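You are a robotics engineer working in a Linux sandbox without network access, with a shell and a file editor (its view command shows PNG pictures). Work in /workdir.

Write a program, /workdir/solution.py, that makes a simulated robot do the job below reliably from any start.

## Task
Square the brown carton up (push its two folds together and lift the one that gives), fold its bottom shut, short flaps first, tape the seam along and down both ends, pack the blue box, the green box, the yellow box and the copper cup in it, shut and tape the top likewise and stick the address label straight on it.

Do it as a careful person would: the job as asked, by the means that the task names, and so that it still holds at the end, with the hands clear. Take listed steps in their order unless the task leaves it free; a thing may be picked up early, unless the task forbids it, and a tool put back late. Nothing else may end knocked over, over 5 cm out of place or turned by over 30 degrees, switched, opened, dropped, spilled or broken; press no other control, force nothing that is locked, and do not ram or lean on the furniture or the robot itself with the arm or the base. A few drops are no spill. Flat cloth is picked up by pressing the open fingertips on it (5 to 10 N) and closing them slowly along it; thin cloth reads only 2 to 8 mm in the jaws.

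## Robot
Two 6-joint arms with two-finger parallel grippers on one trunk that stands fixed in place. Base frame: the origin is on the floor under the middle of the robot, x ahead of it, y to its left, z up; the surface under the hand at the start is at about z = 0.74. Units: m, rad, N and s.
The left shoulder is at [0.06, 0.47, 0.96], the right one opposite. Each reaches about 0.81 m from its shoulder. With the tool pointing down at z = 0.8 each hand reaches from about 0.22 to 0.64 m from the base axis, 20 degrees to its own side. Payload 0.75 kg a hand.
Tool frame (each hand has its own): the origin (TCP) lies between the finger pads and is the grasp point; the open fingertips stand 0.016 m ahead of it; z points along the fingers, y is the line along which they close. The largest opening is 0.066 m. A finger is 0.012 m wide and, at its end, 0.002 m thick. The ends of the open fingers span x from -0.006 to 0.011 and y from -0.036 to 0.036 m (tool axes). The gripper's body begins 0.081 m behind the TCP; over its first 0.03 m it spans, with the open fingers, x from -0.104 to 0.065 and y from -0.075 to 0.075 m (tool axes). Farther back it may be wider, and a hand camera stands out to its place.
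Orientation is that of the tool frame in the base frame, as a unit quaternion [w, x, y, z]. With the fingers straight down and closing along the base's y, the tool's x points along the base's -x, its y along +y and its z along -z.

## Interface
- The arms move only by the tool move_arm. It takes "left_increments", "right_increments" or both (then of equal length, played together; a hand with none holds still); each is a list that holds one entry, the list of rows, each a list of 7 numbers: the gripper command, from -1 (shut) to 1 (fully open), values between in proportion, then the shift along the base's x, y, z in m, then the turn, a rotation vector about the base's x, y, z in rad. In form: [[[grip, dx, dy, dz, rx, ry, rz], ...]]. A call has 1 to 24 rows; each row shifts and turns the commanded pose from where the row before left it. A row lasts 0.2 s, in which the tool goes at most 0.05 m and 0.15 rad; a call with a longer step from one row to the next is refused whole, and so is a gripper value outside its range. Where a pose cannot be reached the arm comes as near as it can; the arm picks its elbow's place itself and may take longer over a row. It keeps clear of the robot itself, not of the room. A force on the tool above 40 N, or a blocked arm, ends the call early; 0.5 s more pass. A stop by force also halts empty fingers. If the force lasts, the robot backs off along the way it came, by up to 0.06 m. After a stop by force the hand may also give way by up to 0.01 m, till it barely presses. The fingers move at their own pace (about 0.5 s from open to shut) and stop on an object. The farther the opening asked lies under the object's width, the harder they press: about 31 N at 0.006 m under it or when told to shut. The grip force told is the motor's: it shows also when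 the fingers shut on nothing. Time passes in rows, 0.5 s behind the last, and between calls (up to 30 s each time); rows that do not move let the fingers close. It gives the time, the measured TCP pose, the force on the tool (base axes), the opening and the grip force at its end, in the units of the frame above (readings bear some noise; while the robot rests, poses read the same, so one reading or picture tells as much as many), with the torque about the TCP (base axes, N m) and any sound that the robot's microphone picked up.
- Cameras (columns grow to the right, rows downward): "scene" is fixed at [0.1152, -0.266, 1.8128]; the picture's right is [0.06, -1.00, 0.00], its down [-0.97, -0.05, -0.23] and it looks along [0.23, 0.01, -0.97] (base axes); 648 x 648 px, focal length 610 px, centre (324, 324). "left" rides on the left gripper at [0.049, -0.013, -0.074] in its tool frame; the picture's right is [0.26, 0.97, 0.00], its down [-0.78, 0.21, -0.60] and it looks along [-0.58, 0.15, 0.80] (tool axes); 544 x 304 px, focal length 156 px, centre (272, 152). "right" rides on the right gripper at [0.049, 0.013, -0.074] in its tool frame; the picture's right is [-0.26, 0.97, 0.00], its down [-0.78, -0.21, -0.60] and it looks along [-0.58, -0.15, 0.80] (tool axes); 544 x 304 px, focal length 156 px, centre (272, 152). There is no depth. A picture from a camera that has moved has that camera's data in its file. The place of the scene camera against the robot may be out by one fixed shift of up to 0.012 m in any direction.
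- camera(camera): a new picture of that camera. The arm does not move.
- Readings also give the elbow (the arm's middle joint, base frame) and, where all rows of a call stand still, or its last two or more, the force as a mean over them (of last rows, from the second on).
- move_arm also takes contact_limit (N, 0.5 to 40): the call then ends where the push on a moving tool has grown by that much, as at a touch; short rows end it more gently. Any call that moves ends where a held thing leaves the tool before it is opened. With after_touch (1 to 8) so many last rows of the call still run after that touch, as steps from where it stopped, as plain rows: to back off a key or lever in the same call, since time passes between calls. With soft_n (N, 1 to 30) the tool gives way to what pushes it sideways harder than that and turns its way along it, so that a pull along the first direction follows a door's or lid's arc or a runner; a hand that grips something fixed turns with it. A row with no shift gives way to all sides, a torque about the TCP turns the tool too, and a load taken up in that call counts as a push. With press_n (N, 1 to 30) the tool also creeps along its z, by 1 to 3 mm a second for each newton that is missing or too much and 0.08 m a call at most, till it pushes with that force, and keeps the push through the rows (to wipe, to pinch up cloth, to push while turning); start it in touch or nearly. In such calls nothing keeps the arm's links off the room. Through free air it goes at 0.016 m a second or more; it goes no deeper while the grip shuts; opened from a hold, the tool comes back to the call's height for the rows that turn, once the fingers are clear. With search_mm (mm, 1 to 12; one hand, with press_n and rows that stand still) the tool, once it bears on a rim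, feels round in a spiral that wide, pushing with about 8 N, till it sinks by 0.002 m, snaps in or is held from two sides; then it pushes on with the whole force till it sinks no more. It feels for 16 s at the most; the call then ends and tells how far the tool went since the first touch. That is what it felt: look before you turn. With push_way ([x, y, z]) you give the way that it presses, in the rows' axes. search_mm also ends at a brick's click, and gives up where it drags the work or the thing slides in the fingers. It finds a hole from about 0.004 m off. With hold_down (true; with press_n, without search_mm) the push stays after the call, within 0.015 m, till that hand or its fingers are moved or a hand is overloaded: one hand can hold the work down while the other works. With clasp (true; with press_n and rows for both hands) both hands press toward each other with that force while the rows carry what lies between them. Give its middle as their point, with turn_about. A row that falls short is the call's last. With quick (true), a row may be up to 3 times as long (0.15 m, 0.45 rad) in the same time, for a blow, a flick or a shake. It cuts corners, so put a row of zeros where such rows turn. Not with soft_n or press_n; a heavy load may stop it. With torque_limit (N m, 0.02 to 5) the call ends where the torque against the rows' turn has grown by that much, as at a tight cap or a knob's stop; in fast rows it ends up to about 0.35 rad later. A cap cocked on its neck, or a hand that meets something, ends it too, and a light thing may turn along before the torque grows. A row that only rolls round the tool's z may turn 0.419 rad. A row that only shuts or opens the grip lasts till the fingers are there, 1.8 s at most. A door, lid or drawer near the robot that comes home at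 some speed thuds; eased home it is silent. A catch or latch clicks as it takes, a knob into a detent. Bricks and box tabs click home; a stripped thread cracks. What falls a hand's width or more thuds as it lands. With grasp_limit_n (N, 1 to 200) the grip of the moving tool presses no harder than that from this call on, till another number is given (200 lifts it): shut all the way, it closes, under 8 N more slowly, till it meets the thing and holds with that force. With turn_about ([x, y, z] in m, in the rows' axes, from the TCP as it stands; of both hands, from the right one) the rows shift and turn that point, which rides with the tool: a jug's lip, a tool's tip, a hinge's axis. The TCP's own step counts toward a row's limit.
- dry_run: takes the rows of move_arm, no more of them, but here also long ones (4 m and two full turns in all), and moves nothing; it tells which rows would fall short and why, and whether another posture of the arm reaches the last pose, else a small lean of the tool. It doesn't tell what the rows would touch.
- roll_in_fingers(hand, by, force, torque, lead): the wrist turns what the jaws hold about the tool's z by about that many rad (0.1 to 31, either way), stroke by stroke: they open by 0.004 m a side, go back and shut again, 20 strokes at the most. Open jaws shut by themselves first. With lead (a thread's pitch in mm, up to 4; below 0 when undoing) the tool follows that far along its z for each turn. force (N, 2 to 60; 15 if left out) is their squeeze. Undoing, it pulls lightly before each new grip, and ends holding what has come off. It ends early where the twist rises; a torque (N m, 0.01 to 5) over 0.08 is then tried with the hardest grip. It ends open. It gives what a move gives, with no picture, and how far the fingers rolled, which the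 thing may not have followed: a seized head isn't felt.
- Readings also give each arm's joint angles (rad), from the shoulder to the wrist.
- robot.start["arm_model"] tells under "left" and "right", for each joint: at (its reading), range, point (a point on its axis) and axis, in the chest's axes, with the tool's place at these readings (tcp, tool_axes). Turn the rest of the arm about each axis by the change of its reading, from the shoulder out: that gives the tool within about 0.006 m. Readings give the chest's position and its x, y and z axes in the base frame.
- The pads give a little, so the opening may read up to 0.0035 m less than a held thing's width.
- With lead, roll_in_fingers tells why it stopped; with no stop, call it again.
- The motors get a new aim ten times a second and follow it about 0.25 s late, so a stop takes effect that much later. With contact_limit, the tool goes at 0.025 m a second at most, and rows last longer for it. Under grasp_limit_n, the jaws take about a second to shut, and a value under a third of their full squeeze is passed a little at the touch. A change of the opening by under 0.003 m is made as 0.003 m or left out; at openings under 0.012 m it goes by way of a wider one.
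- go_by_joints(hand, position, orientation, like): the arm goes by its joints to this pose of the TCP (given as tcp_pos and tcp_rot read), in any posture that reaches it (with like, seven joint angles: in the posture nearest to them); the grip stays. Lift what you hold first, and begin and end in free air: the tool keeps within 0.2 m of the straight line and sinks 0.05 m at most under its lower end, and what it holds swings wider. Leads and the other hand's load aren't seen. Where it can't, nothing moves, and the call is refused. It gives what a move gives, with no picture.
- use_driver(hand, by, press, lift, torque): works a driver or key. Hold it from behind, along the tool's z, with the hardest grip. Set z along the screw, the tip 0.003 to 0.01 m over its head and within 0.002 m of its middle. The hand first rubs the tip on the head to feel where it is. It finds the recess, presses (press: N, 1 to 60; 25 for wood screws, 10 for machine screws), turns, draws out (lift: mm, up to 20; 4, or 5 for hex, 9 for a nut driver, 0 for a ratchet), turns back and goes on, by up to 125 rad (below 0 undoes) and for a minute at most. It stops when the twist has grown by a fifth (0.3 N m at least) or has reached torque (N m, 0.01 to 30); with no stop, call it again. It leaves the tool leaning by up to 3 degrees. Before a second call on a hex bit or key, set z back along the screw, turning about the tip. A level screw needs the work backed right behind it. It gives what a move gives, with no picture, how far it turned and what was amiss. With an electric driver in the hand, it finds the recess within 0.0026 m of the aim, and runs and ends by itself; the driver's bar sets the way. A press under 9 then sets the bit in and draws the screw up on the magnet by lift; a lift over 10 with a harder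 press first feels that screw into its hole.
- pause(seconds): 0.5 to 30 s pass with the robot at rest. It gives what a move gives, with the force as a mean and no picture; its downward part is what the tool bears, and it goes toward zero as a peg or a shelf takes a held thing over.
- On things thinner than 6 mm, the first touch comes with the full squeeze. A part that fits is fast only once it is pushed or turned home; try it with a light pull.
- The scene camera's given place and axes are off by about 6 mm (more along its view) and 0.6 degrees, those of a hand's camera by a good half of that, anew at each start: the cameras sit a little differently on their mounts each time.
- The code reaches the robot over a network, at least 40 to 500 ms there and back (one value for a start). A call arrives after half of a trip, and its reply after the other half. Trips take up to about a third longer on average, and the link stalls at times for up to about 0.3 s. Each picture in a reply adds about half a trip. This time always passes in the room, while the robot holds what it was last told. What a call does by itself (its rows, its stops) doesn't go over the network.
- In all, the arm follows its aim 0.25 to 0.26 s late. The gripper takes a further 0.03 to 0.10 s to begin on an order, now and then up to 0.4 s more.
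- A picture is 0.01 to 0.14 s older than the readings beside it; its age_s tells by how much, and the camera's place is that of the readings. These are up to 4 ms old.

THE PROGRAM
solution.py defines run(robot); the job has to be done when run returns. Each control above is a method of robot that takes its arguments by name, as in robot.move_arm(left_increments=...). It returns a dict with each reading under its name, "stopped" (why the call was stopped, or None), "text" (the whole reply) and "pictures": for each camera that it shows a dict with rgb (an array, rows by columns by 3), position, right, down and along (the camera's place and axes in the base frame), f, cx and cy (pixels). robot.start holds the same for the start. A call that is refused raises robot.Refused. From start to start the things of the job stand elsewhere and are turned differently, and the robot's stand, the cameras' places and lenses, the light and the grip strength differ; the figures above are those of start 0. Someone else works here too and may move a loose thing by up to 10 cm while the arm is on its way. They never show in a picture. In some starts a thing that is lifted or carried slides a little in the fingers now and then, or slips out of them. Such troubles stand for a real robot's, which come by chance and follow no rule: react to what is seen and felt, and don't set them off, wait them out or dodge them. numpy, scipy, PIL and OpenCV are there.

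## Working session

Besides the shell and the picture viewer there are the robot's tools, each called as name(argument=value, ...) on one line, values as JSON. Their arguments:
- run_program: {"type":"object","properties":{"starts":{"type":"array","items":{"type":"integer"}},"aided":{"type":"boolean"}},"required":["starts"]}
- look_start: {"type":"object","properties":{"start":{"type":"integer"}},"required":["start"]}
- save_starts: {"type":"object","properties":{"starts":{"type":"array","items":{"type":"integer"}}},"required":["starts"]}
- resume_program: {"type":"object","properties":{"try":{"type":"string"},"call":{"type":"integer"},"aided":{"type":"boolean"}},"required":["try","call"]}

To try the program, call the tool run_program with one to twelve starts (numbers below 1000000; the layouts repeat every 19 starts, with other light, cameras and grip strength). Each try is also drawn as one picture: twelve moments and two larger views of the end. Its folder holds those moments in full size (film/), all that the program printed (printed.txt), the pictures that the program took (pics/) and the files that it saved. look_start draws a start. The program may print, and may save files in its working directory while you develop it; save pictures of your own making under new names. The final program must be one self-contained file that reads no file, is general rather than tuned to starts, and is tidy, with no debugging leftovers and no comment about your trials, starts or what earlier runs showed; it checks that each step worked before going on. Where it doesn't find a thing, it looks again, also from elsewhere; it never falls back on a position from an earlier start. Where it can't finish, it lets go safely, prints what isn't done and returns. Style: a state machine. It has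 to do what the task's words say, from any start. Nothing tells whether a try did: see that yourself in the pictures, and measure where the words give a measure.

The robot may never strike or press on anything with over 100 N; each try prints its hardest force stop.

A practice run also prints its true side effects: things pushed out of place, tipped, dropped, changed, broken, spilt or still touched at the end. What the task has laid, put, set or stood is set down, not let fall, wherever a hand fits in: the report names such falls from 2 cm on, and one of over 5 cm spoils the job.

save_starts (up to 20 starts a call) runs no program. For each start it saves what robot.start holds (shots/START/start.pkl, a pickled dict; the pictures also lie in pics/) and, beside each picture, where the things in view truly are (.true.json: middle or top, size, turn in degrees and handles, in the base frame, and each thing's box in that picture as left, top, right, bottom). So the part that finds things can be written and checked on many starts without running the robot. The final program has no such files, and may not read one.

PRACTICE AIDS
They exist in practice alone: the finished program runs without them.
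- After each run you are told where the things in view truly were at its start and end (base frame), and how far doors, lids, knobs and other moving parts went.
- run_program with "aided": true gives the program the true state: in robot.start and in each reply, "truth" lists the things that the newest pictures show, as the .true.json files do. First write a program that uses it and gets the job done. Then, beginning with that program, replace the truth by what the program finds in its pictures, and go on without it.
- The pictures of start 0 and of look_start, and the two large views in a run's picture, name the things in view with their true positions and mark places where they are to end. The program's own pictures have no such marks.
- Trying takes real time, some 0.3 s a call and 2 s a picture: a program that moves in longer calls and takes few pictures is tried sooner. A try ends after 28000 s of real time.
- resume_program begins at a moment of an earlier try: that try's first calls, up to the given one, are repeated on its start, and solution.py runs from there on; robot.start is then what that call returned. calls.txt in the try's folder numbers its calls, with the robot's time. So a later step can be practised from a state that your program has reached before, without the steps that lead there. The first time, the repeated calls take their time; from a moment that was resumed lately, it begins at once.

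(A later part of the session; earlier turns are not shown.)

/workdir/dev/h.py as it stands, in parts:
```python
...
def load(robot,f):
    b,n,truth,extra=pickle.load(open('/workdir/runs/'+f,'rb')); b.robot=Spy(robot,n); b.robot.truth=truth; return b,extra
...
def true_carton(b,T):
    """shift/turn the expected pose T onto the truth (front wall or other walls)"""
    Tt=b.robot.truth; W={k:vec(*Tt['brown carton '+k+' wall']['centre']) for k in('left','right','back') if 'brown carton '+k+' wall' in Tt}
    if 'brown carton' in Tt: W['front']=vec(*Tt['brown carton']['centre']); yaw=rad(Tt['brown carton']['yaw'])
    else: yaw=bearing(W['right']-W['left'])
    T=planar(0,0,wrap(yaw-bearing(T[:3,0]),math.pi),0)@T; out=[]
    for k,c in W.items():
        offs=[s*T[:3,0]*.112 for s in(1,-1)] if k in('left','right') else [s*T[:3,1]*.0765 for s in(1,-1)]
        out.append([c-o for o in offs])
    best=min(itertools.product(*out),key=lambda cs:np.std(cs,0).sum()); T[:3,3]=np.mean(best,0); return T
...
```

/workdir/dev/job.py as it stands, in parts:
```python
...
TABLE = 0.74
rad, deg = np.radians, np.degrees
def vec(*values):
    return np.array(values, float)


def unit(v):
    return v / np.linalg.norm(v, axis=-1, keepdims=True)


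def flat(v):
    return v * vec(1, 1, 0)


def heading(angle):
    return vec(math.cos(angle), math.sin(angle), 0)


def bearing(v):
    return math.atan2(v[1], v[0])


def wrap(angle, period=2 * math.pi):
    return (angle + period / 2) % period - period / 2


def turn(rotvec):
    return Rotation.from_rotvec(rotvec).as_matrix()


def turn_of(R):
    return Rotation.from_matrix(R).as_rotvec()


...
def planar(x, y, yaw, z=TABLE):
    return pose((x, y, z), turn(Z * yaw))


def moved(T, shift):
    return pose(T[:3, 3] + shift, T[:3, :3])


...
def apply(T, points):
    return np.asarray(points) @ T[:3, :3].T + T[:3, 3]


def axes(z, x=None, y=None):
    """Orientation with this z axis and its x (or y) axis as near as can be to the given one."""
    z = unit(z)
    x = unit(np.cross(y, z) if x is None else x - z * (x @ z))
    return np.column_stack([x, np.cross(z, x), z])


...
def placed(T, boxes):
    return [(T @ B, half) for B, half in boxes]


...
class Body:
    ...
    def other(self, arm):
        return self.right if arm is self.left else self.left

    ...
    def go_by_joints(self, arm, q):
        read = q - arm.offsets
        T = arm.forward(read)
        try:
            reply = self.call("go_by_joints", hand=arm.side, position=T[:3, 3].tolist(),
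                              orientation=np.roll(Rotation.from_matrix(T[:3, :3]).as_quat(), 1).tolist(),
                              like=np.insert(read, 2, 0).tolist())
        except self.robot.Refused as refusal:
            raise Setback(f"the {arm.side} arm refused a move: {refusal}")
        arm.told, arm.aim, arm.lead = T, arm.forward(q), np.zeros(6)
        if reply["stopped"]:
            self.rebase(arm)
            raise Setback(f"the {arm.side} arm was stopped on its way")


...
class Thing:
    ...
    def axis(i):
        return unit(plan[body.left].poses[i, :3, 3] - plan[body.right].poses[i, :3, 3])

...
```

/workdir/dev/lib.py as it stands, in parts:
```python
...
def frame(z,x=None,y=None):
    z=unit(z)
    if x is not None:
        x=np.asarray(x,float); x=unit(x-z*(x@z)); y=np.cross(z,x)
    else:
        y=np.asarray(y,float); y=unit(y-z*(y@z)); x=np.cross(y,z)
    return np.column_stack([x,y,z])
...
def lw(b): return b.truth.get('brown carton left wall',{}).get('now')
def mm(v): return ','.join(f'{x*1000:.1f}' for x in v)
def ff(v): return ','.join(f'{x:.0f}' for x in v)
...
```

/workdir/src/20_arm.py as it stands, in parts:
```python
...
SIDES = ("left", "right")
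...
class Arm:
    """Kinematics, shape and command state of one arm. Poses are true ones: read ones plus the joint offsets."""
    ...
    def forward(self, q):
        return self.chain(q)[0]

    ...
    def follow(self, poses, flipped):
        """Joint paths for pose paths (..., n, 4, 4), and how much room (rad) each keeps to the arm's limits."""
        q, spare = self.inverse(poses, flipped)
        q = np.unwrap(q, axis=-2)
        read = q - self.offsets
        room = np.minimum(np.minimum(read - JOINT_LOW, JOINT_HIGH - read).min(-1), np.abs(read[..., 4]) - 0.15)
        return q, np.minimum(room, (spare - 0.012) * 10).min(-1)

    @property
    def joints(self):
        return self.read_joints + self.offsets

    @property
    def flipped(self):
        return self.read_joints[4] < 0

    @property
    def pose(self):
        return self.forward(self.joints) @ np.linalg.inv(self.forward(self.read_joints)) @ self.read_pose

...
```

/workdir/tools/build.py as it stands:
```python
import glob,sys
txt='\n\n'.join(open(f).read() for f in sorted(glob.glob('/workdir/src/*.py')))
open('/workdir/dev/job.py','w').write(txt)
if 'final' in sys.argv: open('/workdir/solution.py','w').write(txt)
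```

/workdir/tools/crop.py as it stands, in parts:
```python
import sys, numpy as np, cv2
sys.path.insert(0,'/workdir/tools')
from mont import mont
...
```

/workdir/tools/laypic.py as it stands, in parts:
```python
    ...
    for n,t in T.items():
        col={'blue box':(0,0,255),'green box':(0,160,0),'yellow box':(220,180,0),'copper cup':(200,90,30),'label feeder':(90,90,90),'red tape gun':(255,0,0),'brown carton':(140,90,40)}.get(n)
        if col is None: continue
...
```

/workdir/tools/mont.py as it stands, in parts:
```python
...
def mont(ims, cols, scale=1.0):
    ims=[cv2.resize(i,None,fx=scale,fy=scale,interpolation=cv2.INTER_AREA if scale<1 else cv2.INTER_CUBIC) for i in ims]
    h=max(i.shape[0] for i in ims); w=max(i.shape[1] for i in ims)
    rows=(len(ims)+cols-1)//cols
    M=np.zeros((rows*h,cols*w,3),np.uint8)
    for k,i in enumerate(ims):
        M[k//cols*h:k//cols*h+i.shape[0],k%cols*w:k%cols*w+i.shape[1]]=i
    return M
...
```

View /workdir/view/a.png

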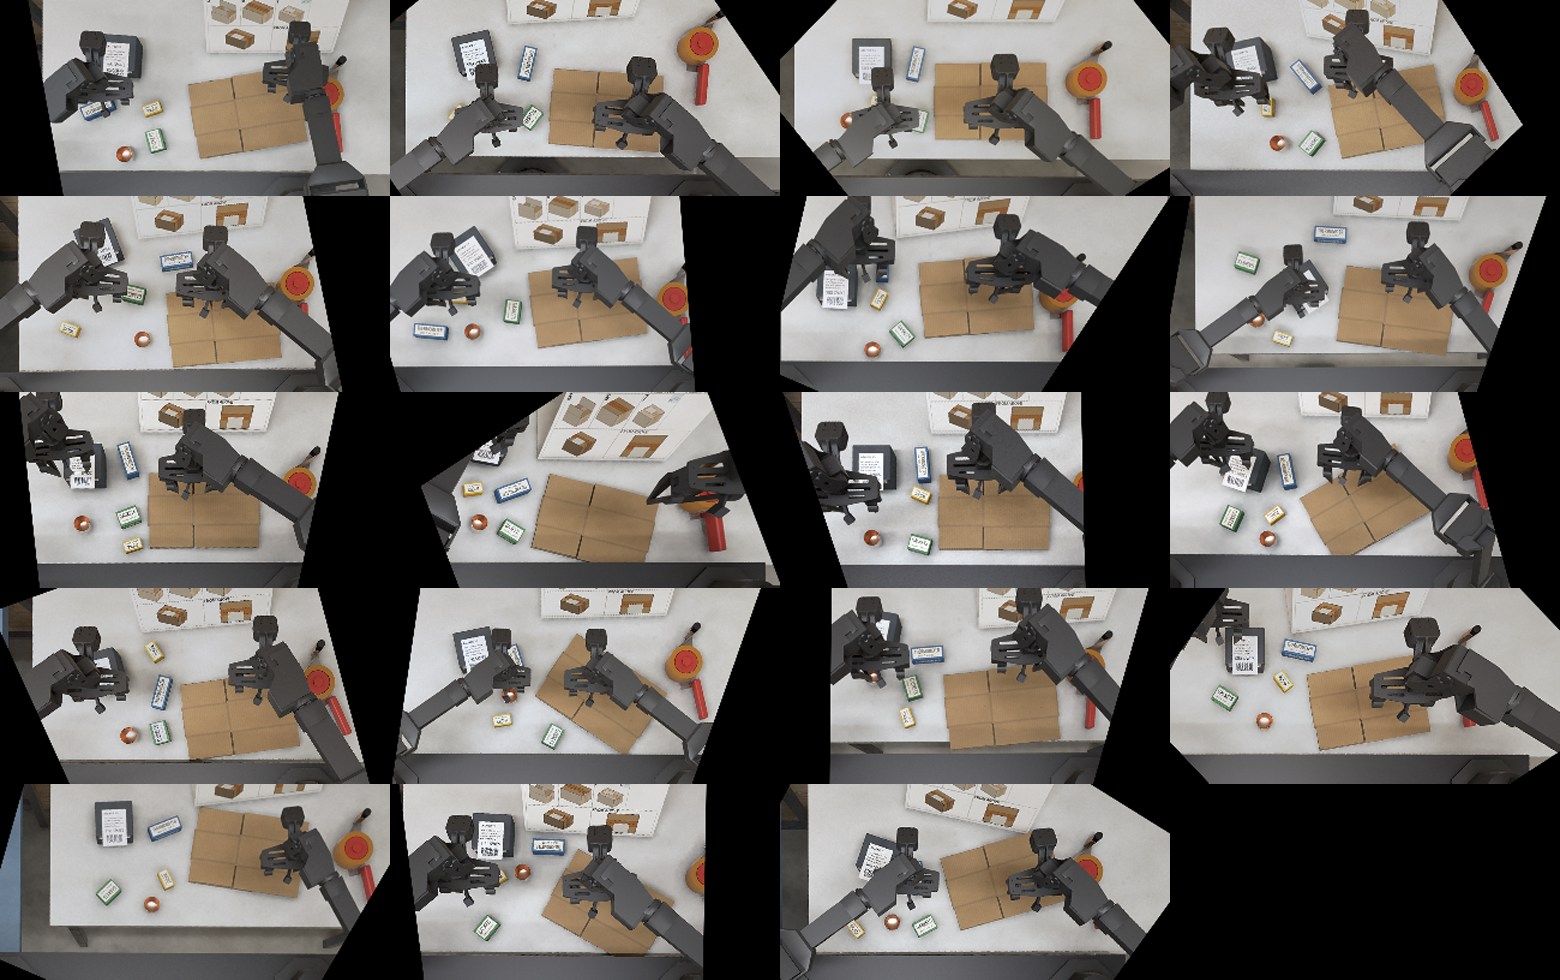

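```bash
cd /workdir; cat > src/00_head.py <<'E'
"""Sets up a flat carton, tapes its bottom, packs it, tapes its top and labels it."""
import itertools
import math
import re
from collections import namedtuple

import cv2
import numpy as np
from scipy.spatial import ConvexHull
from scipy.spatial.transform import Rotation
E
cat > src/40_things.py <<'E'
# ---------------------------------------------------------------- things

# A colour: its bounds in hue, saturation and brightness (the table has 1), and the mix of red, green and blue
# that drops at the edge of something that has it.
Tint = namedtuple("Tint", "low high mix")
BROWN = Tint((18, 0.22, 0.12), (42, 1, 2), (1, 0, -1))
ORANGE = Tint((20, 0.66, 0.2), (42, 1, 2), (1, 0, -1))
COPPER = Tint((2, 0.2, 0.2), (27, 1, 2), (1.5, -1, -0.5))
RED = Tint((-20, 0.45, 0.2), (12, 1, 2), (1, -1, 0))
YELLOW = Tint((41, 0.35, 0.25), (62, 1, 2), (0.5, 0.5, -1))
GREEN = Tint((85, 0.18, 0.15), (165, 1, 2), (-1, 2, -1))
BLUE = Tint((190, 0.3, 0.15), (235, 1, 2), (-1, 0, 1))
WHITE = Tint((-60, 0, 0.68), (300, 0.16, 2), (0.3, 0.3, 0.3))
DARK = Tint((-60, 0, 0), (300, 0.33, 0.5), (-0.3, -0.3, -0.3))

# What a thing looks like is given in parts: a unit shape, the matrix that sizes and places it, and a colour.
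Part = namedtuple("Part", "hull M tint")
CUBE = ConvexHull(list(itertools.product((1, -1), repeat=3)))
DRUM, BOWL = (ConvexHull([heading(angle) * (1 if z > 0 else foot) + Z * z for angle in rad(np.arange(0, 360, 15)) for z in (1, -1)])
              for foot in (1, 0.82))


def part(T, half, tint=None, hull=CUBE):
    return Part(hull, T * np.append(half, 1), tint)


def corners(boxes):
    return np.concatenate([apply(T, CUBE.points * half) for T, half in boxes])


ROBOT_PLATE = (pose((-0.12, 0, 0.733)), (0.3, 0.6, 0.1))


class Thing:
    """Something that stands on the table, as a box with x along its length. T is None till it has been seen."""

    def __init__(self, name, size, tint=None, round_=False):
        self.name, self.half, self.tint, self.round = name, np.array(size) / 2, tint, round_
        self.T = None

    def at(self, x, y, yaw, floor=TABLE):
        return planar(x, y, yaw, floor + self.half[2])

    def boxes(self):
        return [(self.T, self.half)]

    def parts(self):
        return [part(self.T, self.half, self.tint, BOWL if self.round else CUBE)]


def make_items():
    return [Thing("green box", (0.07, 0.052, 0.028), GREEN), Thing("yellow box", (0.06, 0.036, 0.024), YELLOW),
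            Thing("blue box", (0.105, 0.042, 0.032), BLUE), Thing("copper cup", (0.052, 0.052, 0.042), COPPER, round_=True)]


LABEL_HALF = vec(0.057, 0.038, 0.0002)


class Feeder(Thing):
    """The label feeder; the label lies on top and stands out over its edge along x."""

    def __init__(self):
        super().__init__("label feeder", (0.118, 0.12, 0.075), DARK)

    @property
    def label(self):
        return self.T @ pose((0.026, 0, self.half[2]))

    def parts(self):
        return [part(self.T @ pose((-0.003, 0, 0)), (0.056, 0.06, self.half[2]), DARK), part(self.label, LABEL_HALF, WHITE)]


HANDLE, ROLL, ROLLER = vec(-0.093, -0.0163, 0), vec(0.038, 0.0075, 0), vec(0.1415, -0.0505, 0)
HANDLE_HALF, ROLL_HALF, ROLLER_HALF = vec(0.06, 0.012, 0.017), vec(0.055, 0.055, 0.024), vec(0.012, 0.012, 0.026)


class Gun(Thing):
    """The tape gun; x points from its handle to its nose and z along the roll's axis."""

    def __init__(self):
        super().__init__("tape gun", (0.307, 0.125, 0.058))

    def boxes(self):
        return placed(self.T, [(pose(HANDLE), HANDLE_HALF), (pose(ROLL), ROLL_HALF + Z * 0.005),
                               (pose((0.12, -0.035, 0)), vec(0.034, 0.028, 0.029))])

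    def parts(self):
        return [part(self.T @ pose(HANDLE), HANDLE_HALF, RED), part(self.T @ pose(ROLL), ROLL_HALF, ORANGE, DRUM)]


CARD, FLAP = 0.0034, 0.075
INNER_LENGTH, INNER_WIDTH = 0.22, 0.15
HALF_LENGTH, HALF_WIDTH, HALF_HEIGHT = INNER_LENGTH / 2 + CARD, INNER_WIDTH / 2 + CARD, 0.05
SHORT_HINGE, LONG_HINGE = vec(0.112, 0, 0.0475), vec(0, 0.0765, 0.0515)
BOTTOM, TOP = 1, -1
FLAPS = list(itertools.product((BOTTOM, TOP), (1, -1)))
FLAT, SQUARE = rad(2), rad(90)
# How the carton rests: its roll about the seam, and the height of its middle over the table.
BOTTOM_UP, ON_FRONT, UPRIGHT, ON_BACK = (0, 0.1265), (90, HALF_WIDTH), (180, 0.052), (-90, HALF_WIDTH)


def resting(x, y, yaw, way):
    roll, height = way
    return planar(x, y, yaw, TABLE + height) @ pose(R=turn(X * rad(roll)))


class Carton:
    """Its frame has x along the seam, y from the front wall to the back wall and z towards the bottom.
    The front wall keeps its place in that frame when the angle at the corners changes."""

    name = "carton"

    def __init__(self, T=None, angle=SQUARE):
        self.T, self.angle = T, angle
        self.short = dict.fromkeys(FLAPS, 0.0)
        self.long = dict.fromkeys(FLAPS, 0.0)

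    def at(self, x, y, yaw):
        return resting(x, y, yaw, ON_FRONT)

    def wall(self, long, side):
        """Frame in the middle of a wall, with x along it and y out of the carton."""
        across = heading(self.angle)
        middle = (across - Y) * INNER_WIDTH / 2 + side * (across * INNER_WIDTH if long else X * INNER_LENGTH) / 2
        out = side * (Y if long else np.cross(across, Z))
        return pose(middle + out * CARD / 2, axes(Z, y=out))

    def flap(self, long, end, side):
        """Frame in the middle of a flap's hinge, with x along it and z towards its free edge."""
        angle, hinge = (self.long[end, side], LONG_HINGE) if long else (self.short[end, side], SHORT_HINGE)
        return self.wall(long, side) @ pose(Z * hinge[2] * end, turn(X * (angle if end == BOTTOM else math.pi - angle)))

    def shape(self):
        """Walls and flaps as boxes in the carton's frame."""
        boxes = []
        for long, side in itertools.product((True, False), (1, -1)):
            half = (INNER_LENGTH if long else INNER_WIDTH) / 2
            boxes.append((self.wall(long, side), vec(half, CARD / 2, HALF_HEIGHT)))
            boxes += [(self.flap(long, end, side) @ pose(Z * FLAP / 2), vec(half - 0.002, CARD / 2, FLAP / 2)) for end in (BOTTOM, TOP)]
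        return boxes

    def boxes(self):
        return placed(self.T, self.shape())

    def parts(self):
        return [part(T, half, BROWN) for T, half in self.boxes()]
E
cat > src/45_seeing.py <<'E'
# ---------------------------------------------------------------- seeing

CELL = 0.004
GRID_X, GRID_Y = np.arange(0.1, 0.85, CELL), np.arange(-0.85, 0.55, CELL)
GRID = np.stack(np.meshgrid(GRID_X, GRID_Y, [TABLE], indexing="ij"), -1)[:, :, 0]
Edges = namedtuple("Edges", "index local pixels normals expected")


def rim(piece, eye):
    """The edges that make a part's outline as seen from the eye, in its unit shape."""
    hull = piece.hull
    front = hull.equations @ np.linalg.solve(piece.M, np.append(eye, 1)) > 0
    faces, opposite = np.nonzero(front[:, None] & ~front[hull.neighbors])
    return hull.points[hull.simplices[faces[:, None], (opposite[:, None] + (1, 2)) % 3]]


def entry(piece, eye, points):
    """At what share of the way from the eye to each point a part begins; infinite where the ray misses it."""
    planes = piece.hull.equations @ np.linalg.inv(piece.M)
    rate = (points - eye) @ planes[:, :3].T + 1e-12
    share = -(planes @ np.append(eye, 1)) / rate
    first, last = np.where(rate < 0, share, 0).max(1), np.where(rate > 0, share, np.inf).min(1)
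    return np.where(first < last, first, np.inf)


def sample(image, pixels):
    pixels = pixels.astype(np.float32).clip(-9, 9999)
    return cv2.remap(image, pixels[..., 0], pixels[..., 1], cv2.INTER_LINEAR)


class Camera:
    """Where a camera sits, in the base frame or on an arm's tool, and what white looks like to it."""

    def __init__(self, arm=None):
        self.arm, self.name = arm, arm.side if arm else "scene"
        self.mount = self.white = None


class View:
    """A picture, with the readings that place it and the boxes of the robot that may hide things in it."""

    def __init__(self, camera, picture, screens):
        self.camera, self.screens = camera, [part(T, half) for T, half in screens]
        self.focus, self.centre = picture["f"], vec(picture["cx"], picture["cy"]) - 0.5
        self.readings = camera.arm and (camera.arm.read_joints, camera.arm.read_pose)
        rgb = picture["rgb"].astype(np.float32)
        if camera.mount is None:
            given = pose(picture["position"], axes(picture["along"], x=picture["right"]))
            camera.mount = np.linalg.inv(camera.arm.read_pose) @ given if camera.arm else given
            seen = self.on_table(rgb)[(GRID_X > 0.25) & (GRID_X < 0.55)].reshape(-1, 3)
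            light = seen.min(1)
            camera.white = np.median(seen[light >= np.quantile(light[light > 0], 0.7)], 0)
        self.rgb = cv2.GaussianBlur(rgb / camera.white, (0, 0), 0.6)
        self.hsv = cv2.cvtColor(self.rgb, cv2.COLOR_RGB2HSV)
        self.hsv[..., 0] = (self.hsv[..., 0] + 60) % 360 - 60

    @property
    def T(self):
        return self.camera.arm.true_pose(*self.readings) @ self.camera.mount if self.readings else self.camera.mount

    def project(self, points):
        seen = apply(np.linalg.inv(self.T), points)
        return self.centre + self.focus * seen[..., :2] / seen[..., 2:].clip(1e-4)

    def mask(self, tint):
        return ((self.hsv >= tint.low) & (self.hsv <= tint.high)).all(-1).astype(np.float32)

    def on_table(self, image):
        """The picture laid onto the table's grid."""
        return sample(image, self.project(GRID))

    def cover(self, piece, origin, shape):
        """The cells of a grid on the table that a part hides."""
        eye, points = self.T[:3, 3], apply(piece.M, piece.hull.points)
        shadow = eye + (points - eye) * ((eye[2] - TABLE) / (eye[2] - points[:, 2:]).clip(0.01))
        outline = cv2.convexHull(np.int32(16 * (shadow - origin)[:, 1::-1] / CELL))
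        return cv2.fillConvexPoly(np.zeros(shape, np.uint8), outline, 1, shift=4) > 0

    def outline(self, parts, others):
        """Points on the outline of the parts that ought to show: their part, their place on it and the way out."""
        T, eye, found = self.T, self.T[:3, 3], []
        for i, piece in enumerate(parts):
            for a, b in rim(piece, eye):
                ends = apply(piece.M, [a, b])
                normal = unit(np.cross(*(ends - eye)))
                normal *= np.sign(normal @ (eye - piece.M[:3, 3]))
                count = round(np.linalg.norm(ends[1] - ends[0]) / 0.006)
                found += [(i, *local, *normal) for local in a + (b - a) * (np.arange(count)[:, None] + 0.5) / max(count, 1)]
        found = np.array(found)
        index, local, normals = found[:, 0].astype(int), found[:, 1:4], found[:, 4:]
        points = on_parts(parts, index, local)
        beside = points + normals * 2.5 * np.linalg.norm(points - eye, axis=1, keepdims=True) / self.focus
        pixels = self.project(points)
        shows = ((pixels > 3) & (pixels < np.array(self.rgb.shape[1::-1]) - 4)).all(1)
        for piece in parts + others + self.screens:
            alike = np.array([mine.tint == piece.tint for mine in parts])[index]
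            shows &= entry(piece, eye, beside) > np.where(alike, 1e9, 0.99)
        return index[shows], local[shows], pixels[shows], unit(normals[shows] @ T[:3, :2])

    def edges(self, parts, others, reach):
        """Where the outline of the parts is in fact, if within reach (px) of where it is expected."""
        index, local, pixels, normals = self.outline(parts, others)
        found, open_ = np.zeros(len(index), bool), np.ones(len(index), bool)
        offsets = np.arange(-reach - 3, reach + 3.1, 0.5)
        for tint in {parts[i].tint for i in index}:
            mine = np.array([piece.tint == tint for piece in parts])[index]
            lines = pixels[mine, None] + normals[mine, None] * offsets[:, None]
            level, inside = sample(self.rgb, lines) @ tint.mix, sample(self.mask(tint), lines) > 0.4
            shaded = sample(self.mask(DARK) if self.readings and tint not in (DARK, WHITE) else 0 * self.rgb[..., 0], lines) > 0.5
            drop = level[:, 4:-8] - level[:, 8:-4]
            fits = (inside[:, 1:-11] | inside[:, 3:-9]) & ~inside[:, 12:] & ~shaded[:, 12:] & (drop > 0.04)
            rows, best = np.arange(len(drop)), np.where(fits, drop, 0).argmax(1).clip(1, drop.shape[1] - 2)
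            before, peak, after = (drop[rows, best + step] for step in (-1, 0, 1))
            shift = offsets[6 + best] + 0.25 * ((after - before) / (2 * peak - before - after).clip(1e-6)).clip(-2, 2)
            pixels[mine] += normals[mine] * shift[:, None]
            found[mine], open_[mine] = fits[rows, best], ~shaded[:, len(offsets) // 2 + 6]
        return Edges(index[found], local[found], pixels[found], normals[found], np.count_nonzero(open_ | found))

    def misses(self, parts, edges):
        return ((self.project(on_parts(parts, edges.index, edges.local)) - edges.pixels) * edges.normals).sum(1)

    def agreement(self, thing, others):
        """The share of the thing's outline that is seen where it should be, and how many points of it ought to show."""
        parts = thing.parts()
        edges = self.edges(parts, others, 3)
        return np.count_nonzero(np.abs(self.misses(parts, edges)) < 2) / max(edges.expected, 1), edges.expected

    def search(self, thing, poses, area):
        """Slide the thing, from each of the poses, over the area's cells; put it where its colours match best."""
        size, best = 161, (0.0, thing.T)
        seen = {}
        for thing.T in poses:
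            parts = thing.parts()
            origin = thing.T[:3, 3] - CELL * (size // 2)
            covers = [self.cover(piece, origin, (size, size)) for piece in parts]
            score = 0
            for tint in {piece.tint for piece in parts}:
                if tint not in seen:
                    seen[tint] = self.on_table(self.mask(tint))
                inside = np.zeros((size, size), bool)
                for piece, cover in zip(parts, covers):
                    inside[cover] = piece.tint == tint
                around = cv2.dilate(np.uint8(inside), np.ones((9, 9))) > inside
                kernel = np.float32(inside / max(inside.sum(), 1) - around / max(around.sum(), 1))
                score = score + cv2.filter2D(seen[tint], -1, kernel, borderType=cv2.BORDER_CONSTANT)
            cell = np.unravel_index(np.argmax(score * area), area.shape)
            if score[cell] > best[0]:
                best = (score[cell], moved(thing.T, flat(GRID[cell] - thing.T[:3, 3])))
        thing.T = best[1]
        return best[0]


def on_parts(parts, index, local):
    M = np.array([piece.M for piece in parts])[index]
    return np.einsum("nij,nj->ni", M[:, :3, :3], local) + M[:, :3, 3]


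# Something that a fit may change: put(values) departs from the present state, spread tells how far it likely is off.
Knob = namedtuple("Knob", "put spread")


def number_knob(owner, name, spread):
    start = getattr(owner, name)
    return Knob(lambda values: setattr(owner, name, start + values.reshape(np.shape(start))), np.atleast_1d(spread))


def pose_knob(owner, name, frame, spread):
    """Shifts along and turns about the axes of the frame."""
    start = np.linalg.inv(frame) @ getattr(owner, name)
    return Knob(lambda values: setattr(owner, name, frame @ pose(values[:3], turn(values[3:])) @ start), np.array(spread))


def table_knob(thing):
    return pose_knob(thing, "T", pose(thing.T[:3, 3]), (0.02, 0.02, 0, 0, 0, 0.2))


def adjust(views, things, knobs, others=(), reaches=(10, 5, 3)):
    """Turn the knobs till the things' outlines lie on the edges seen in the views."""
    spread = np.concatenate([knob.spread for knob in knobs])
    splits = np.cumsum([len(knob.spread) for knob in knobs])[:-1]
    free = np.eye(len(spread))[spread > 0] * spread
    x = np.zeros(len(free))

    def misses(values, sightings):
        for knob, mine in zip(knobs, np.split(values @ free, splits)):
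            knob.put(mine)
        parts = {thing: thing.parts() for thing in things}
        return np.concatenate([view.misses(parts[thing], edges) for view, thing, edges in sightings])

    for reach in reaches:
        sightings = [(view, thing, view.edges(thing.parts(), [piece for other in (*things, *others) if other is not thing
                                                              for piece in other.parts()], reach))
                     for view in views for thing in things]
        now = misses(x, sightings)
        slope = np.column_stack([(misses(x + step, sightings) - now) / 1e-3 for step in 1e-3 * np.eye(len(x))])
        change = np.zeros(len(x))
        for width in reach * vec(1, 0.7, 0.5, 0.35, 0.25, 0.25, 0.25):
            weighted = slope.T / (1 + ((now + slope @ change) / width) ** 2) / (reach / 2) ** 2
            change = -np.linalg.solve(weighted @ slope + np.eye(len(x)), weighted @ now + x)
        x += change
        misses(x, sightings)
E
python3 - <<'E'
import re
p='/workdir/src/20_arm.py'; s=open(p).read()
s=s.replace('''    @property
    def pose(self):
        return self.forward(self.joints) @ np.linalg.inv(self.forward(self.read_joints)) @ self.read_pose
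''','''    def true_pose(self, read_joints, read_pose):
        true, read = self.forward([read_joints + self.offsets, read_joints])
        return true @ np.linalg.inv(read) @ read_pose

    @property
    def pose(self):
        return self.true_pose(self.read_joints, self.read_pose)
''')
open(p,'w').write(s)
E
cp dev/job.py dev/job_old.py; python3 tools/build.py
cat > dev/v.py <<'E'
from job import *
import pickle,time,sys
from PIL import Image
sys.path.insert(0,'/workdir/tools'); from mont import mont
np.set_printoptions(precision=2,suppress=True,linewidth=200)
def mm(v): return ','.join(f'{x*1000:.1f}' for x in np.ravel(v))
def draw(view,things,scale=2,reach=3,others=()):
    im=cv2.resize((view.rgb*200).clip(0,255).astype(np.uint8),None,fx=scale,fy=scale,interpolation=cv2.INTER_CUBIC)
    for t in things:
        oth=[p for o in (*things,*others) if o is not t for p in o.parts()]
        for u in view.outline(t.parts(),oth)[2]: cv2.circle(im,tuple(np.int32((u+.5)*scale)),1,(255,0,255),-1)
        for u in view.edges(t.parts(),oth,reach).pixels: cv2.circle(im,tuple(np.int32((u+.5)*scale)),1,(0,255,0),-1)
    return im
def views_of(D):
    arms={s:Arm(s) for s in SIDES}; cams={'scene':Camera(),**{s:Camera(arms[s]) for s in SIDES}}; V=[]
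    for d in D:
        for s,a in arms.items(): a.read_joints=d['q'][s]; a.read_pose=d['T'][s]; a.opening=d['w'][s]
        V.append(View(cams[d['cam']],d['P'],[ROBOT_PLATE]+[b for s,a in arms.items() if s!=d['cam'] for b in a.boxes()]))
    return arms,cams,V
def terr(t,Tt):
    n={'carton':'brown carton','tape gun':'red tape gun'}.get(t.name,t.name)
    if n not in Tt: return '-'
    off=90 if 'feeder' in n else 0
    return f"{t.name[:4]}({mm(t.T[:2,3]-Tt[n]['centre'][:2])};{deg(wrap(bearing(t.T[:3,0])-rad(Tt[n]['yaw']+off),math.pi)):.1f})"
E
cat > /tmp/t1.py <<'E'
import sys; sys.path.insert(0,'/workdir/dev'); from v import *
ims=[]
for S in (9,21,30):
    d=pickle.load(open(f'/workdir/runs/079_start{S}/data.pkl','rb')); arms,cams,V=views_of(d['D']); v=V[0]
    C=Carton(angle=FLAT); items=make_items(); F=Feeder(); G=Gun(); t0=time.time()
    area=(GRID[...,0]>.2)&(GRID[...,0]<.7)&(GRID[...,1]<.42)&(GRID[...,1]>-.75); sc=[]
    for t,yaws,p in [(C,np.arange(-140,-40,4),(.4,-.15)),*[(i,np.arange(0,180,10),(.4,.15)) for i in items],(F,np.arange(130,231,8),(.5,.2)),(G,np.arange(-50,51,5),(.4,-.5))]:
        sc.append(v.search(t,[t.at(*p,rad(y)) for y in yaws],area)); sc.append(v.search(t,[t.at(*t.T[:2,3],rad(y)) for y in yaws],area))
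    t1=time.time(); things=[C,*items,F,G]
    for t in things: adjust([v],[t],[table_knob(t)],[o for o in things if o is not t])
    print(S,np.array(sc[1::2]),f'{t1-t0:.1f}s {time.time()-t1:.1f}s'); print(' '.join(terr(t,d['truth']) for t in things)); print([ '%.2f/%d'%v.agreement(t,[p for o in things if o is not t for p in o.parts()]) for t in things])
    ims.append(draw(v,things))
Image.fromarray(ims[0][:1150,:950]).save('/workdir/view/a.png')
E
python3 /tmp/t1.py
```

```text
9 [0.93 0.3  0.36 0.35 0.72 0.74 1.07] 1.9s 0.4s
cart(-3.6,-1.9;0.8) gree(-4.7,0.1;-0.4) yell(-4.5,1.9;0.7) blue(-3.5,1.2;0.5) copp(-5.1,1.8;-32.3) labe(-1.2,3.4;0.8) tape(-3.1,-3.2;0.2)
['0.81/270', '0.81/52', '1.00/40', '1.00/60', '0.68/38', '0.82/78', '0.48/124']
21 [0.93 0.23 0.28 0.25 0.72 1.39 0.47] 1.9s 0.5s
cart(10.1,8.3;0.2) gree(9.2,9.9;1.4) yell(8.9,11.7;-0.5) blue(10.6,11.4;1.7) copp(6.9,10.9;-36.6) labe(8.8,12.0;0.8) tape(177.6,27.0;-6.1)
['0.90/373', '0.94/52', '0.90/40', '0.92/60', '0.79/38', '0.82/152', '0.08/103']
30 [0.97 0.31 0.27 0.23 0.72 1.46 0.1 ] 1.9s 0.4s
cart(26.3,-5.3;-0.0) gree(25.0,-4.0;0.3) yell(24.6,-3.7;0.4) blue(26.6,-2.9;0.6) copp(23.2,-3.7;-84.7) labe(23.8,-2.5;1.4) tape(35.1,-20.2;32.4)
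['0.85/368', '0.87/52', '0.90/40', '0.88/58', '0.76/38', '0.72/163', '0.20/25']
```

View /workdir/view/a.png

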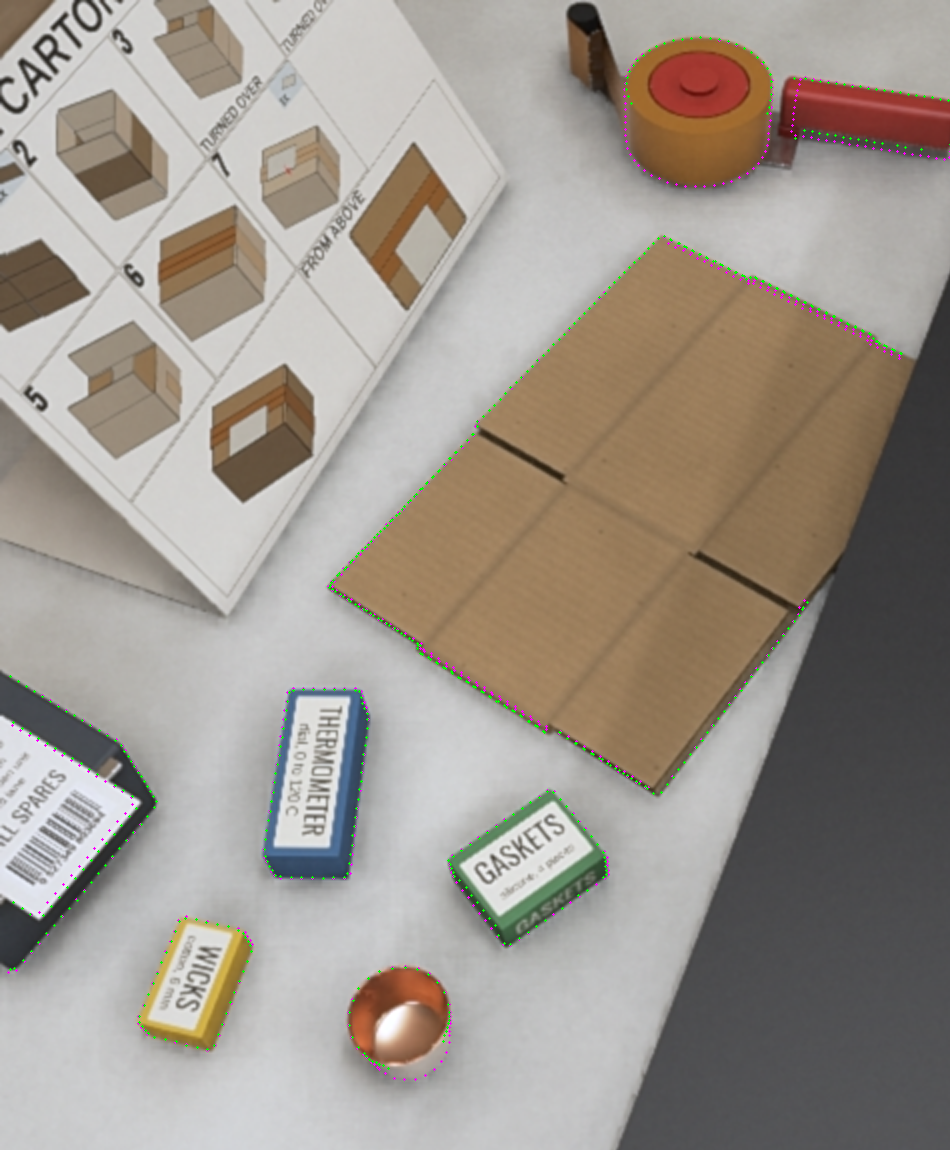

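```bash
cd /workdir; cat > /tmp/t2.py <<'E'
import sys; sys.path.insert(0,'/workdir/dev'); from v import *
OFF=rad([1,1,1,3,3,4]); out={}
for S in (9,21,30):
    d=pickle.load(open(f'/workdir/runs/079_start{S}/data.pkl','rb')); arms,cams,V=views_of(d['D']); v=V[0]
    C=Carton(angle=FLAT); items=make_items(); F=Feeder(); G=Gun(); t0=time.time()
    area=(GRID[...,0]>.2)&(GRID[...,0]<.7)&(GRID[...,1]<.42)&(GRID[...,1]>-.75)
    for t,yaws,p in [(C,np.arange(-140,-40,4),(.4,-.15)),*[(i,np.arange(0,180,10),(.4,.15)) for i in items],(F,np.arange(130,231,8),(.5,.2))]:
        v.search(t,[t.at(*p,rad(y)) for y in yaws],area); v.search(t,[t.at(*t.T[:2,3],rad(y)) for y in yaws],area)
    things=[C,*items]
    for t in things+[F]: adjust([v],[t],[table_knob(t)],[o for o in things+[F] if o is not t])
    for s in SIDES:
        mine=[w for w in V if w.camera.name==s][:12]; a=arms[s]
        adjust(mine[:2],things,[number_knob(a,'offsets',OFF)],[F],(30,20,10,5))
        adjust(mine,things,[number_knob(a,'offsets',OFF)],[F],(16,8,5))
    use=V[:13]+V[15:]
    knobs=[number_knob(a,'offsets',OFF) for a in arms.values()]+[pose_knob(c,'mount',c.mount,[.008 if c.arm is None else .003]*3+[.01 if c.arm is None else .006]*3) for c in cams.values()]+[table_knob(t) for t in things]
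    m0={n:c.mount for n,c in cams.items()}
    adjust(use,things,knobs,[F],(8,5,3,3))
    print(S,f'{time.time()-t0:.1f}s',' '.join(terr(t,d['truth']) for t in things))
    for n,c in cams.items(): D=np.linalg.inv(m0[n])@c.mount; print('  ',n,mm(D[:3,3]),deg(turn_of(D[:3,:3])),deg(arms[n].offsets) if c.arm else '')
    rows=[]
    for w in use[1:]:
        c=w.camera; keep=c.mount; T0=w.T; ag=w.agreement(C,[])
        adjust([w],things,[pose_knob(c,'mount',c.mount,[.01]*3+[.05]*3)],[F],(5,3)); A=np.linalg.inv(keep)
        dT=(w.T@A)[:3,3]-(T0@A)[:3,3]; dR=deg(turn_of(w.T[:3,:3]@T0[:3,:3].T)); c.mount=keep
        rows.append([*dT*1000,*dR,ag[0]])
    rows=np.array(rows); print('   per-view TCP rms',np.sqrt((rows[:,:6]**2).mean(0)),'max',np.abs(rows[:,:6]).max(0),'agree',rows[:,6].min().round(2),rows[:,6].mean().round(2))
    out[S]=(arms,cams,V,things,F,rows)
    if S==30: Image.fromarray(mont([draw(V[i],things+[F],1.5) for i in (1,4,16,20)],2)).save('/workdir/view/a.png')
pickle.dump(out,open('/tmp/cal.pkl','wb'))
E
python3 /tmp/t2.py
```

```text
9 15.7s cart(4.7,-1.6;0.6) gree(3.4,-0.4;-0.1) yell(4.9,2.4;0.3) blue(6.0,0.7;-0.2) copp(2.4,1.5;-40.1)
   scene 0.9,-12.9,-0.1 [-0.63 -0.52  0.12] 
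   left 0.3,4.7,-3.4 [ 0.03 -0.38 -0.27] [-1.05  0.13 -0.07  2.33 -0.36  1.02]
   right -0.2,2.1,2.1 [0.1  0.04 0.04] [ 0.26 -0.05  0.13 -1.2  -1.27 -2.95]
   per-view TCP rms [1.34 2.49 1.74 0.31 0.45 0.28] max [3.29 5.25 5.   0.83 1.19 0.66] agree 0.81 0.92
21 16.3s cart(7.5,2.5;0.1) gree(6.6,2.3;0.1) yell(7.3,4.0;0.1) blue(10.0,3.4;0.7) copp(7.0,5.2;-32.0)
   scene 7.8,-3.9,4.6 [-0.31 -0.06  0.17] 
   left 1.1,2.3,4.2 [0.75 0.05 0.  ] [ 0.66  0.28 -0.23 -2.42 -1.73  4.81]
   right 1.1,0.5,-4.4 [0.4  0.38 0.25] [-1.42 -0.52  0.54  0.59 -0.4  -2.14]
   per-view TCP rms [1.99 3.08 2.34 0.37 0.98 0.43] max [4.9  9.77 6.85 1.05 3.59 1.6 ] agree 0.0 0.45
30 15.6s cart(9.3,5.9;0.6) gree(3.5,6.5;1.1) yell(5.8,6.0;0.9) blue(7.6,8.5;0.9) copp(4.6,5.2;-85.5)
   scene -0.1,4.5,-4.4 [-0.6  -0.71 -0.54] 
   left 3.1,-3.2,-7.4 [ 0.22 -0.1  -0.15] [-1.68  0.04  0.1   1.43  0.35 -3.46]
   right 0.2,1.1,-1.3 [-0.28  0.04  0.05] [-3.28 -0.61 -0.06 10.   -1.83 -2.37]
   per-view TCP rms [2.01 1.97 1.41 0.41 0.32 0.29] max [6.92 5.7  3.63 1.18 0.68 0.73] agree 0.81 0.91
```

View /workdir/view/a.png

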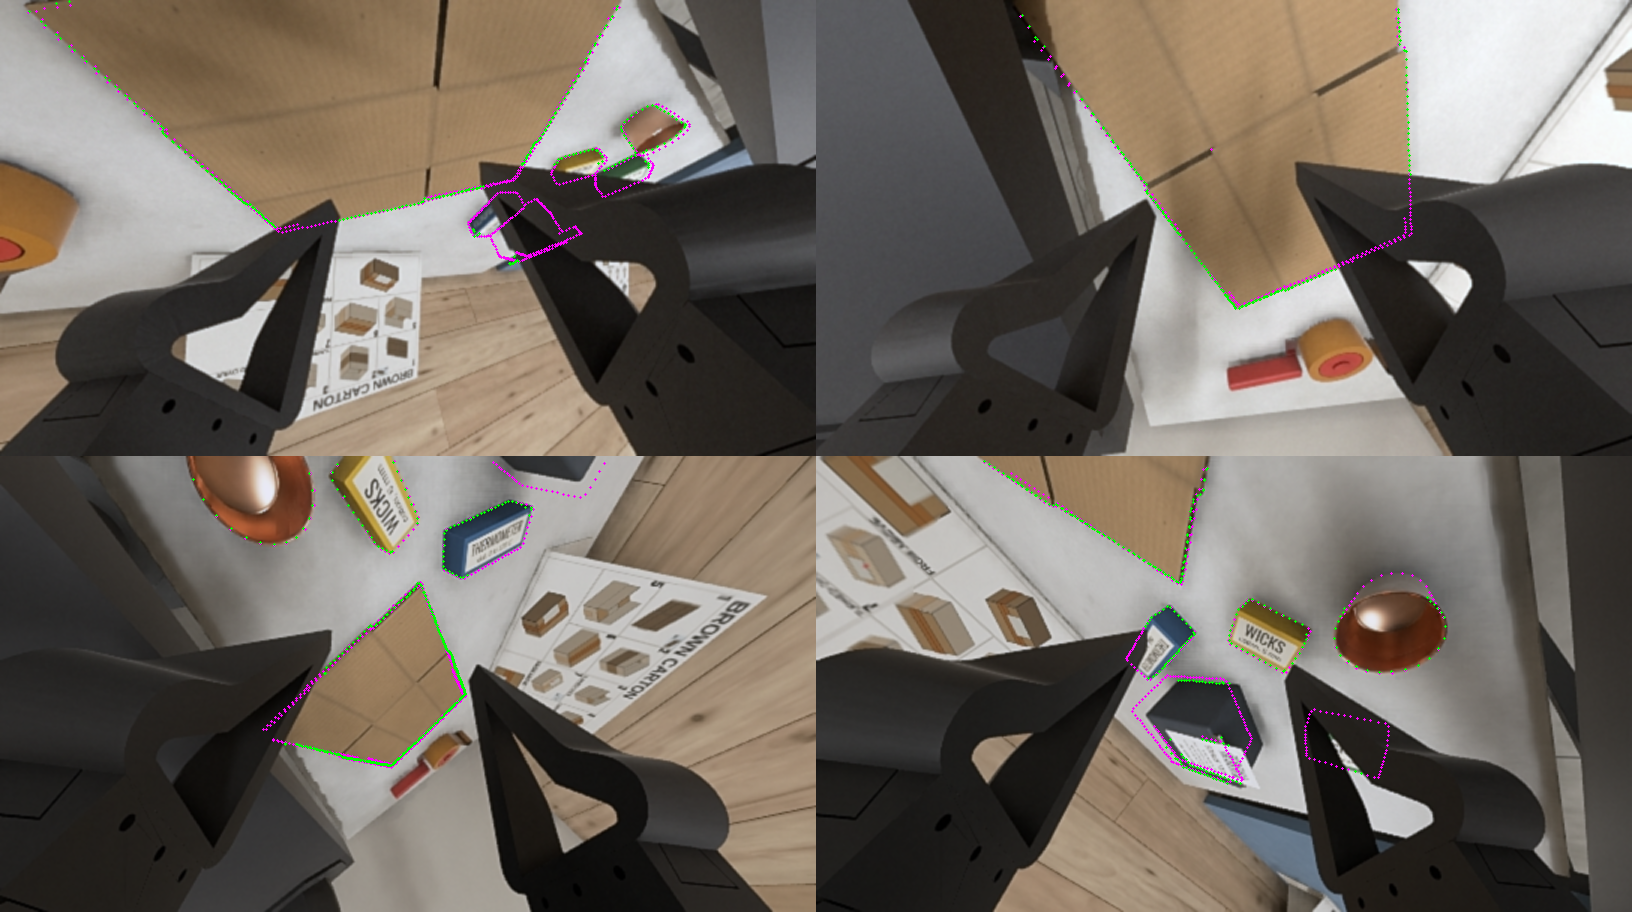

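```bash
cd /workdir; cat > /tmp/t3.py <<'E'
import sys; sys.path.insert(0,'/workdir/dev'); from v import *
out=pickle.load(open('/tmp/cal.pkl','rb')); ims=[]
for S in (9,21,30):
    arms,cams,V,things,F,rows=out[S]; print(S,{n:c.white.round() for n,c in cams.items()})
    for i in (0,1,2,15,16):
        w=V[i]; m=w.mask(BROWN)>0; print('   ',i,np.median(w.hsv[m],0),m.mean().round(2),end='')
    print()
arms,cams,V,things,F,rows=out[21]
Image.fromarray(mont([draw(V[i],things,.9) for i in (1,2,3,15,16,17)],3)).save('/workdir/view/a.png')
E
python3 /tmp/t3.py
```

```text
9 {'scene': array([172., 168., 157.], dtype=float32), 'left': array([216., 211., 201.], dtype=float32), 'right': array([208., 198., 184.], dtype=float32)}
    0 [32.16  0.4   0.75] 0.14    1 [31.73  0.31  0.65] 0.37    2 [31.79  0.4   0.47] 0.41    15 [30.82  0.29  0.75] 0.35    16 [31.95  0.39  0.67] 0.18
21 {'scene': array([214., 206., 198.], dtype=float32), 'left': array([178., 170., 166.], dtype=float32), 'right': array([193., 161., 151.], dtype=float32)}
    0 [31.46  0.4   0.71] 0.14    1 [38.58  0.46  0.69] 0.01    2 [35.46  0.25  0.69] 0.0    15 [31.45  0.29  0.74] 0.09    16 [30.87  0.27  0.84] 0.17
30 {'scene': array([201., 200., 191.], dtype=float32), 'left': array([219., 218., 207.], dtype=float32), 'right': array([206., 191., 177.], dtype=float32)}
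    0 [31.82  0.39  0.75] 0.16    1 [32.09  0.38  0.75] 0.4    2 [32.16  0.38  0.7 ] 0.25    15 [32.04  0.39  0.72] 0.26    16 [31.43  0.29  0.76] 0.28
```

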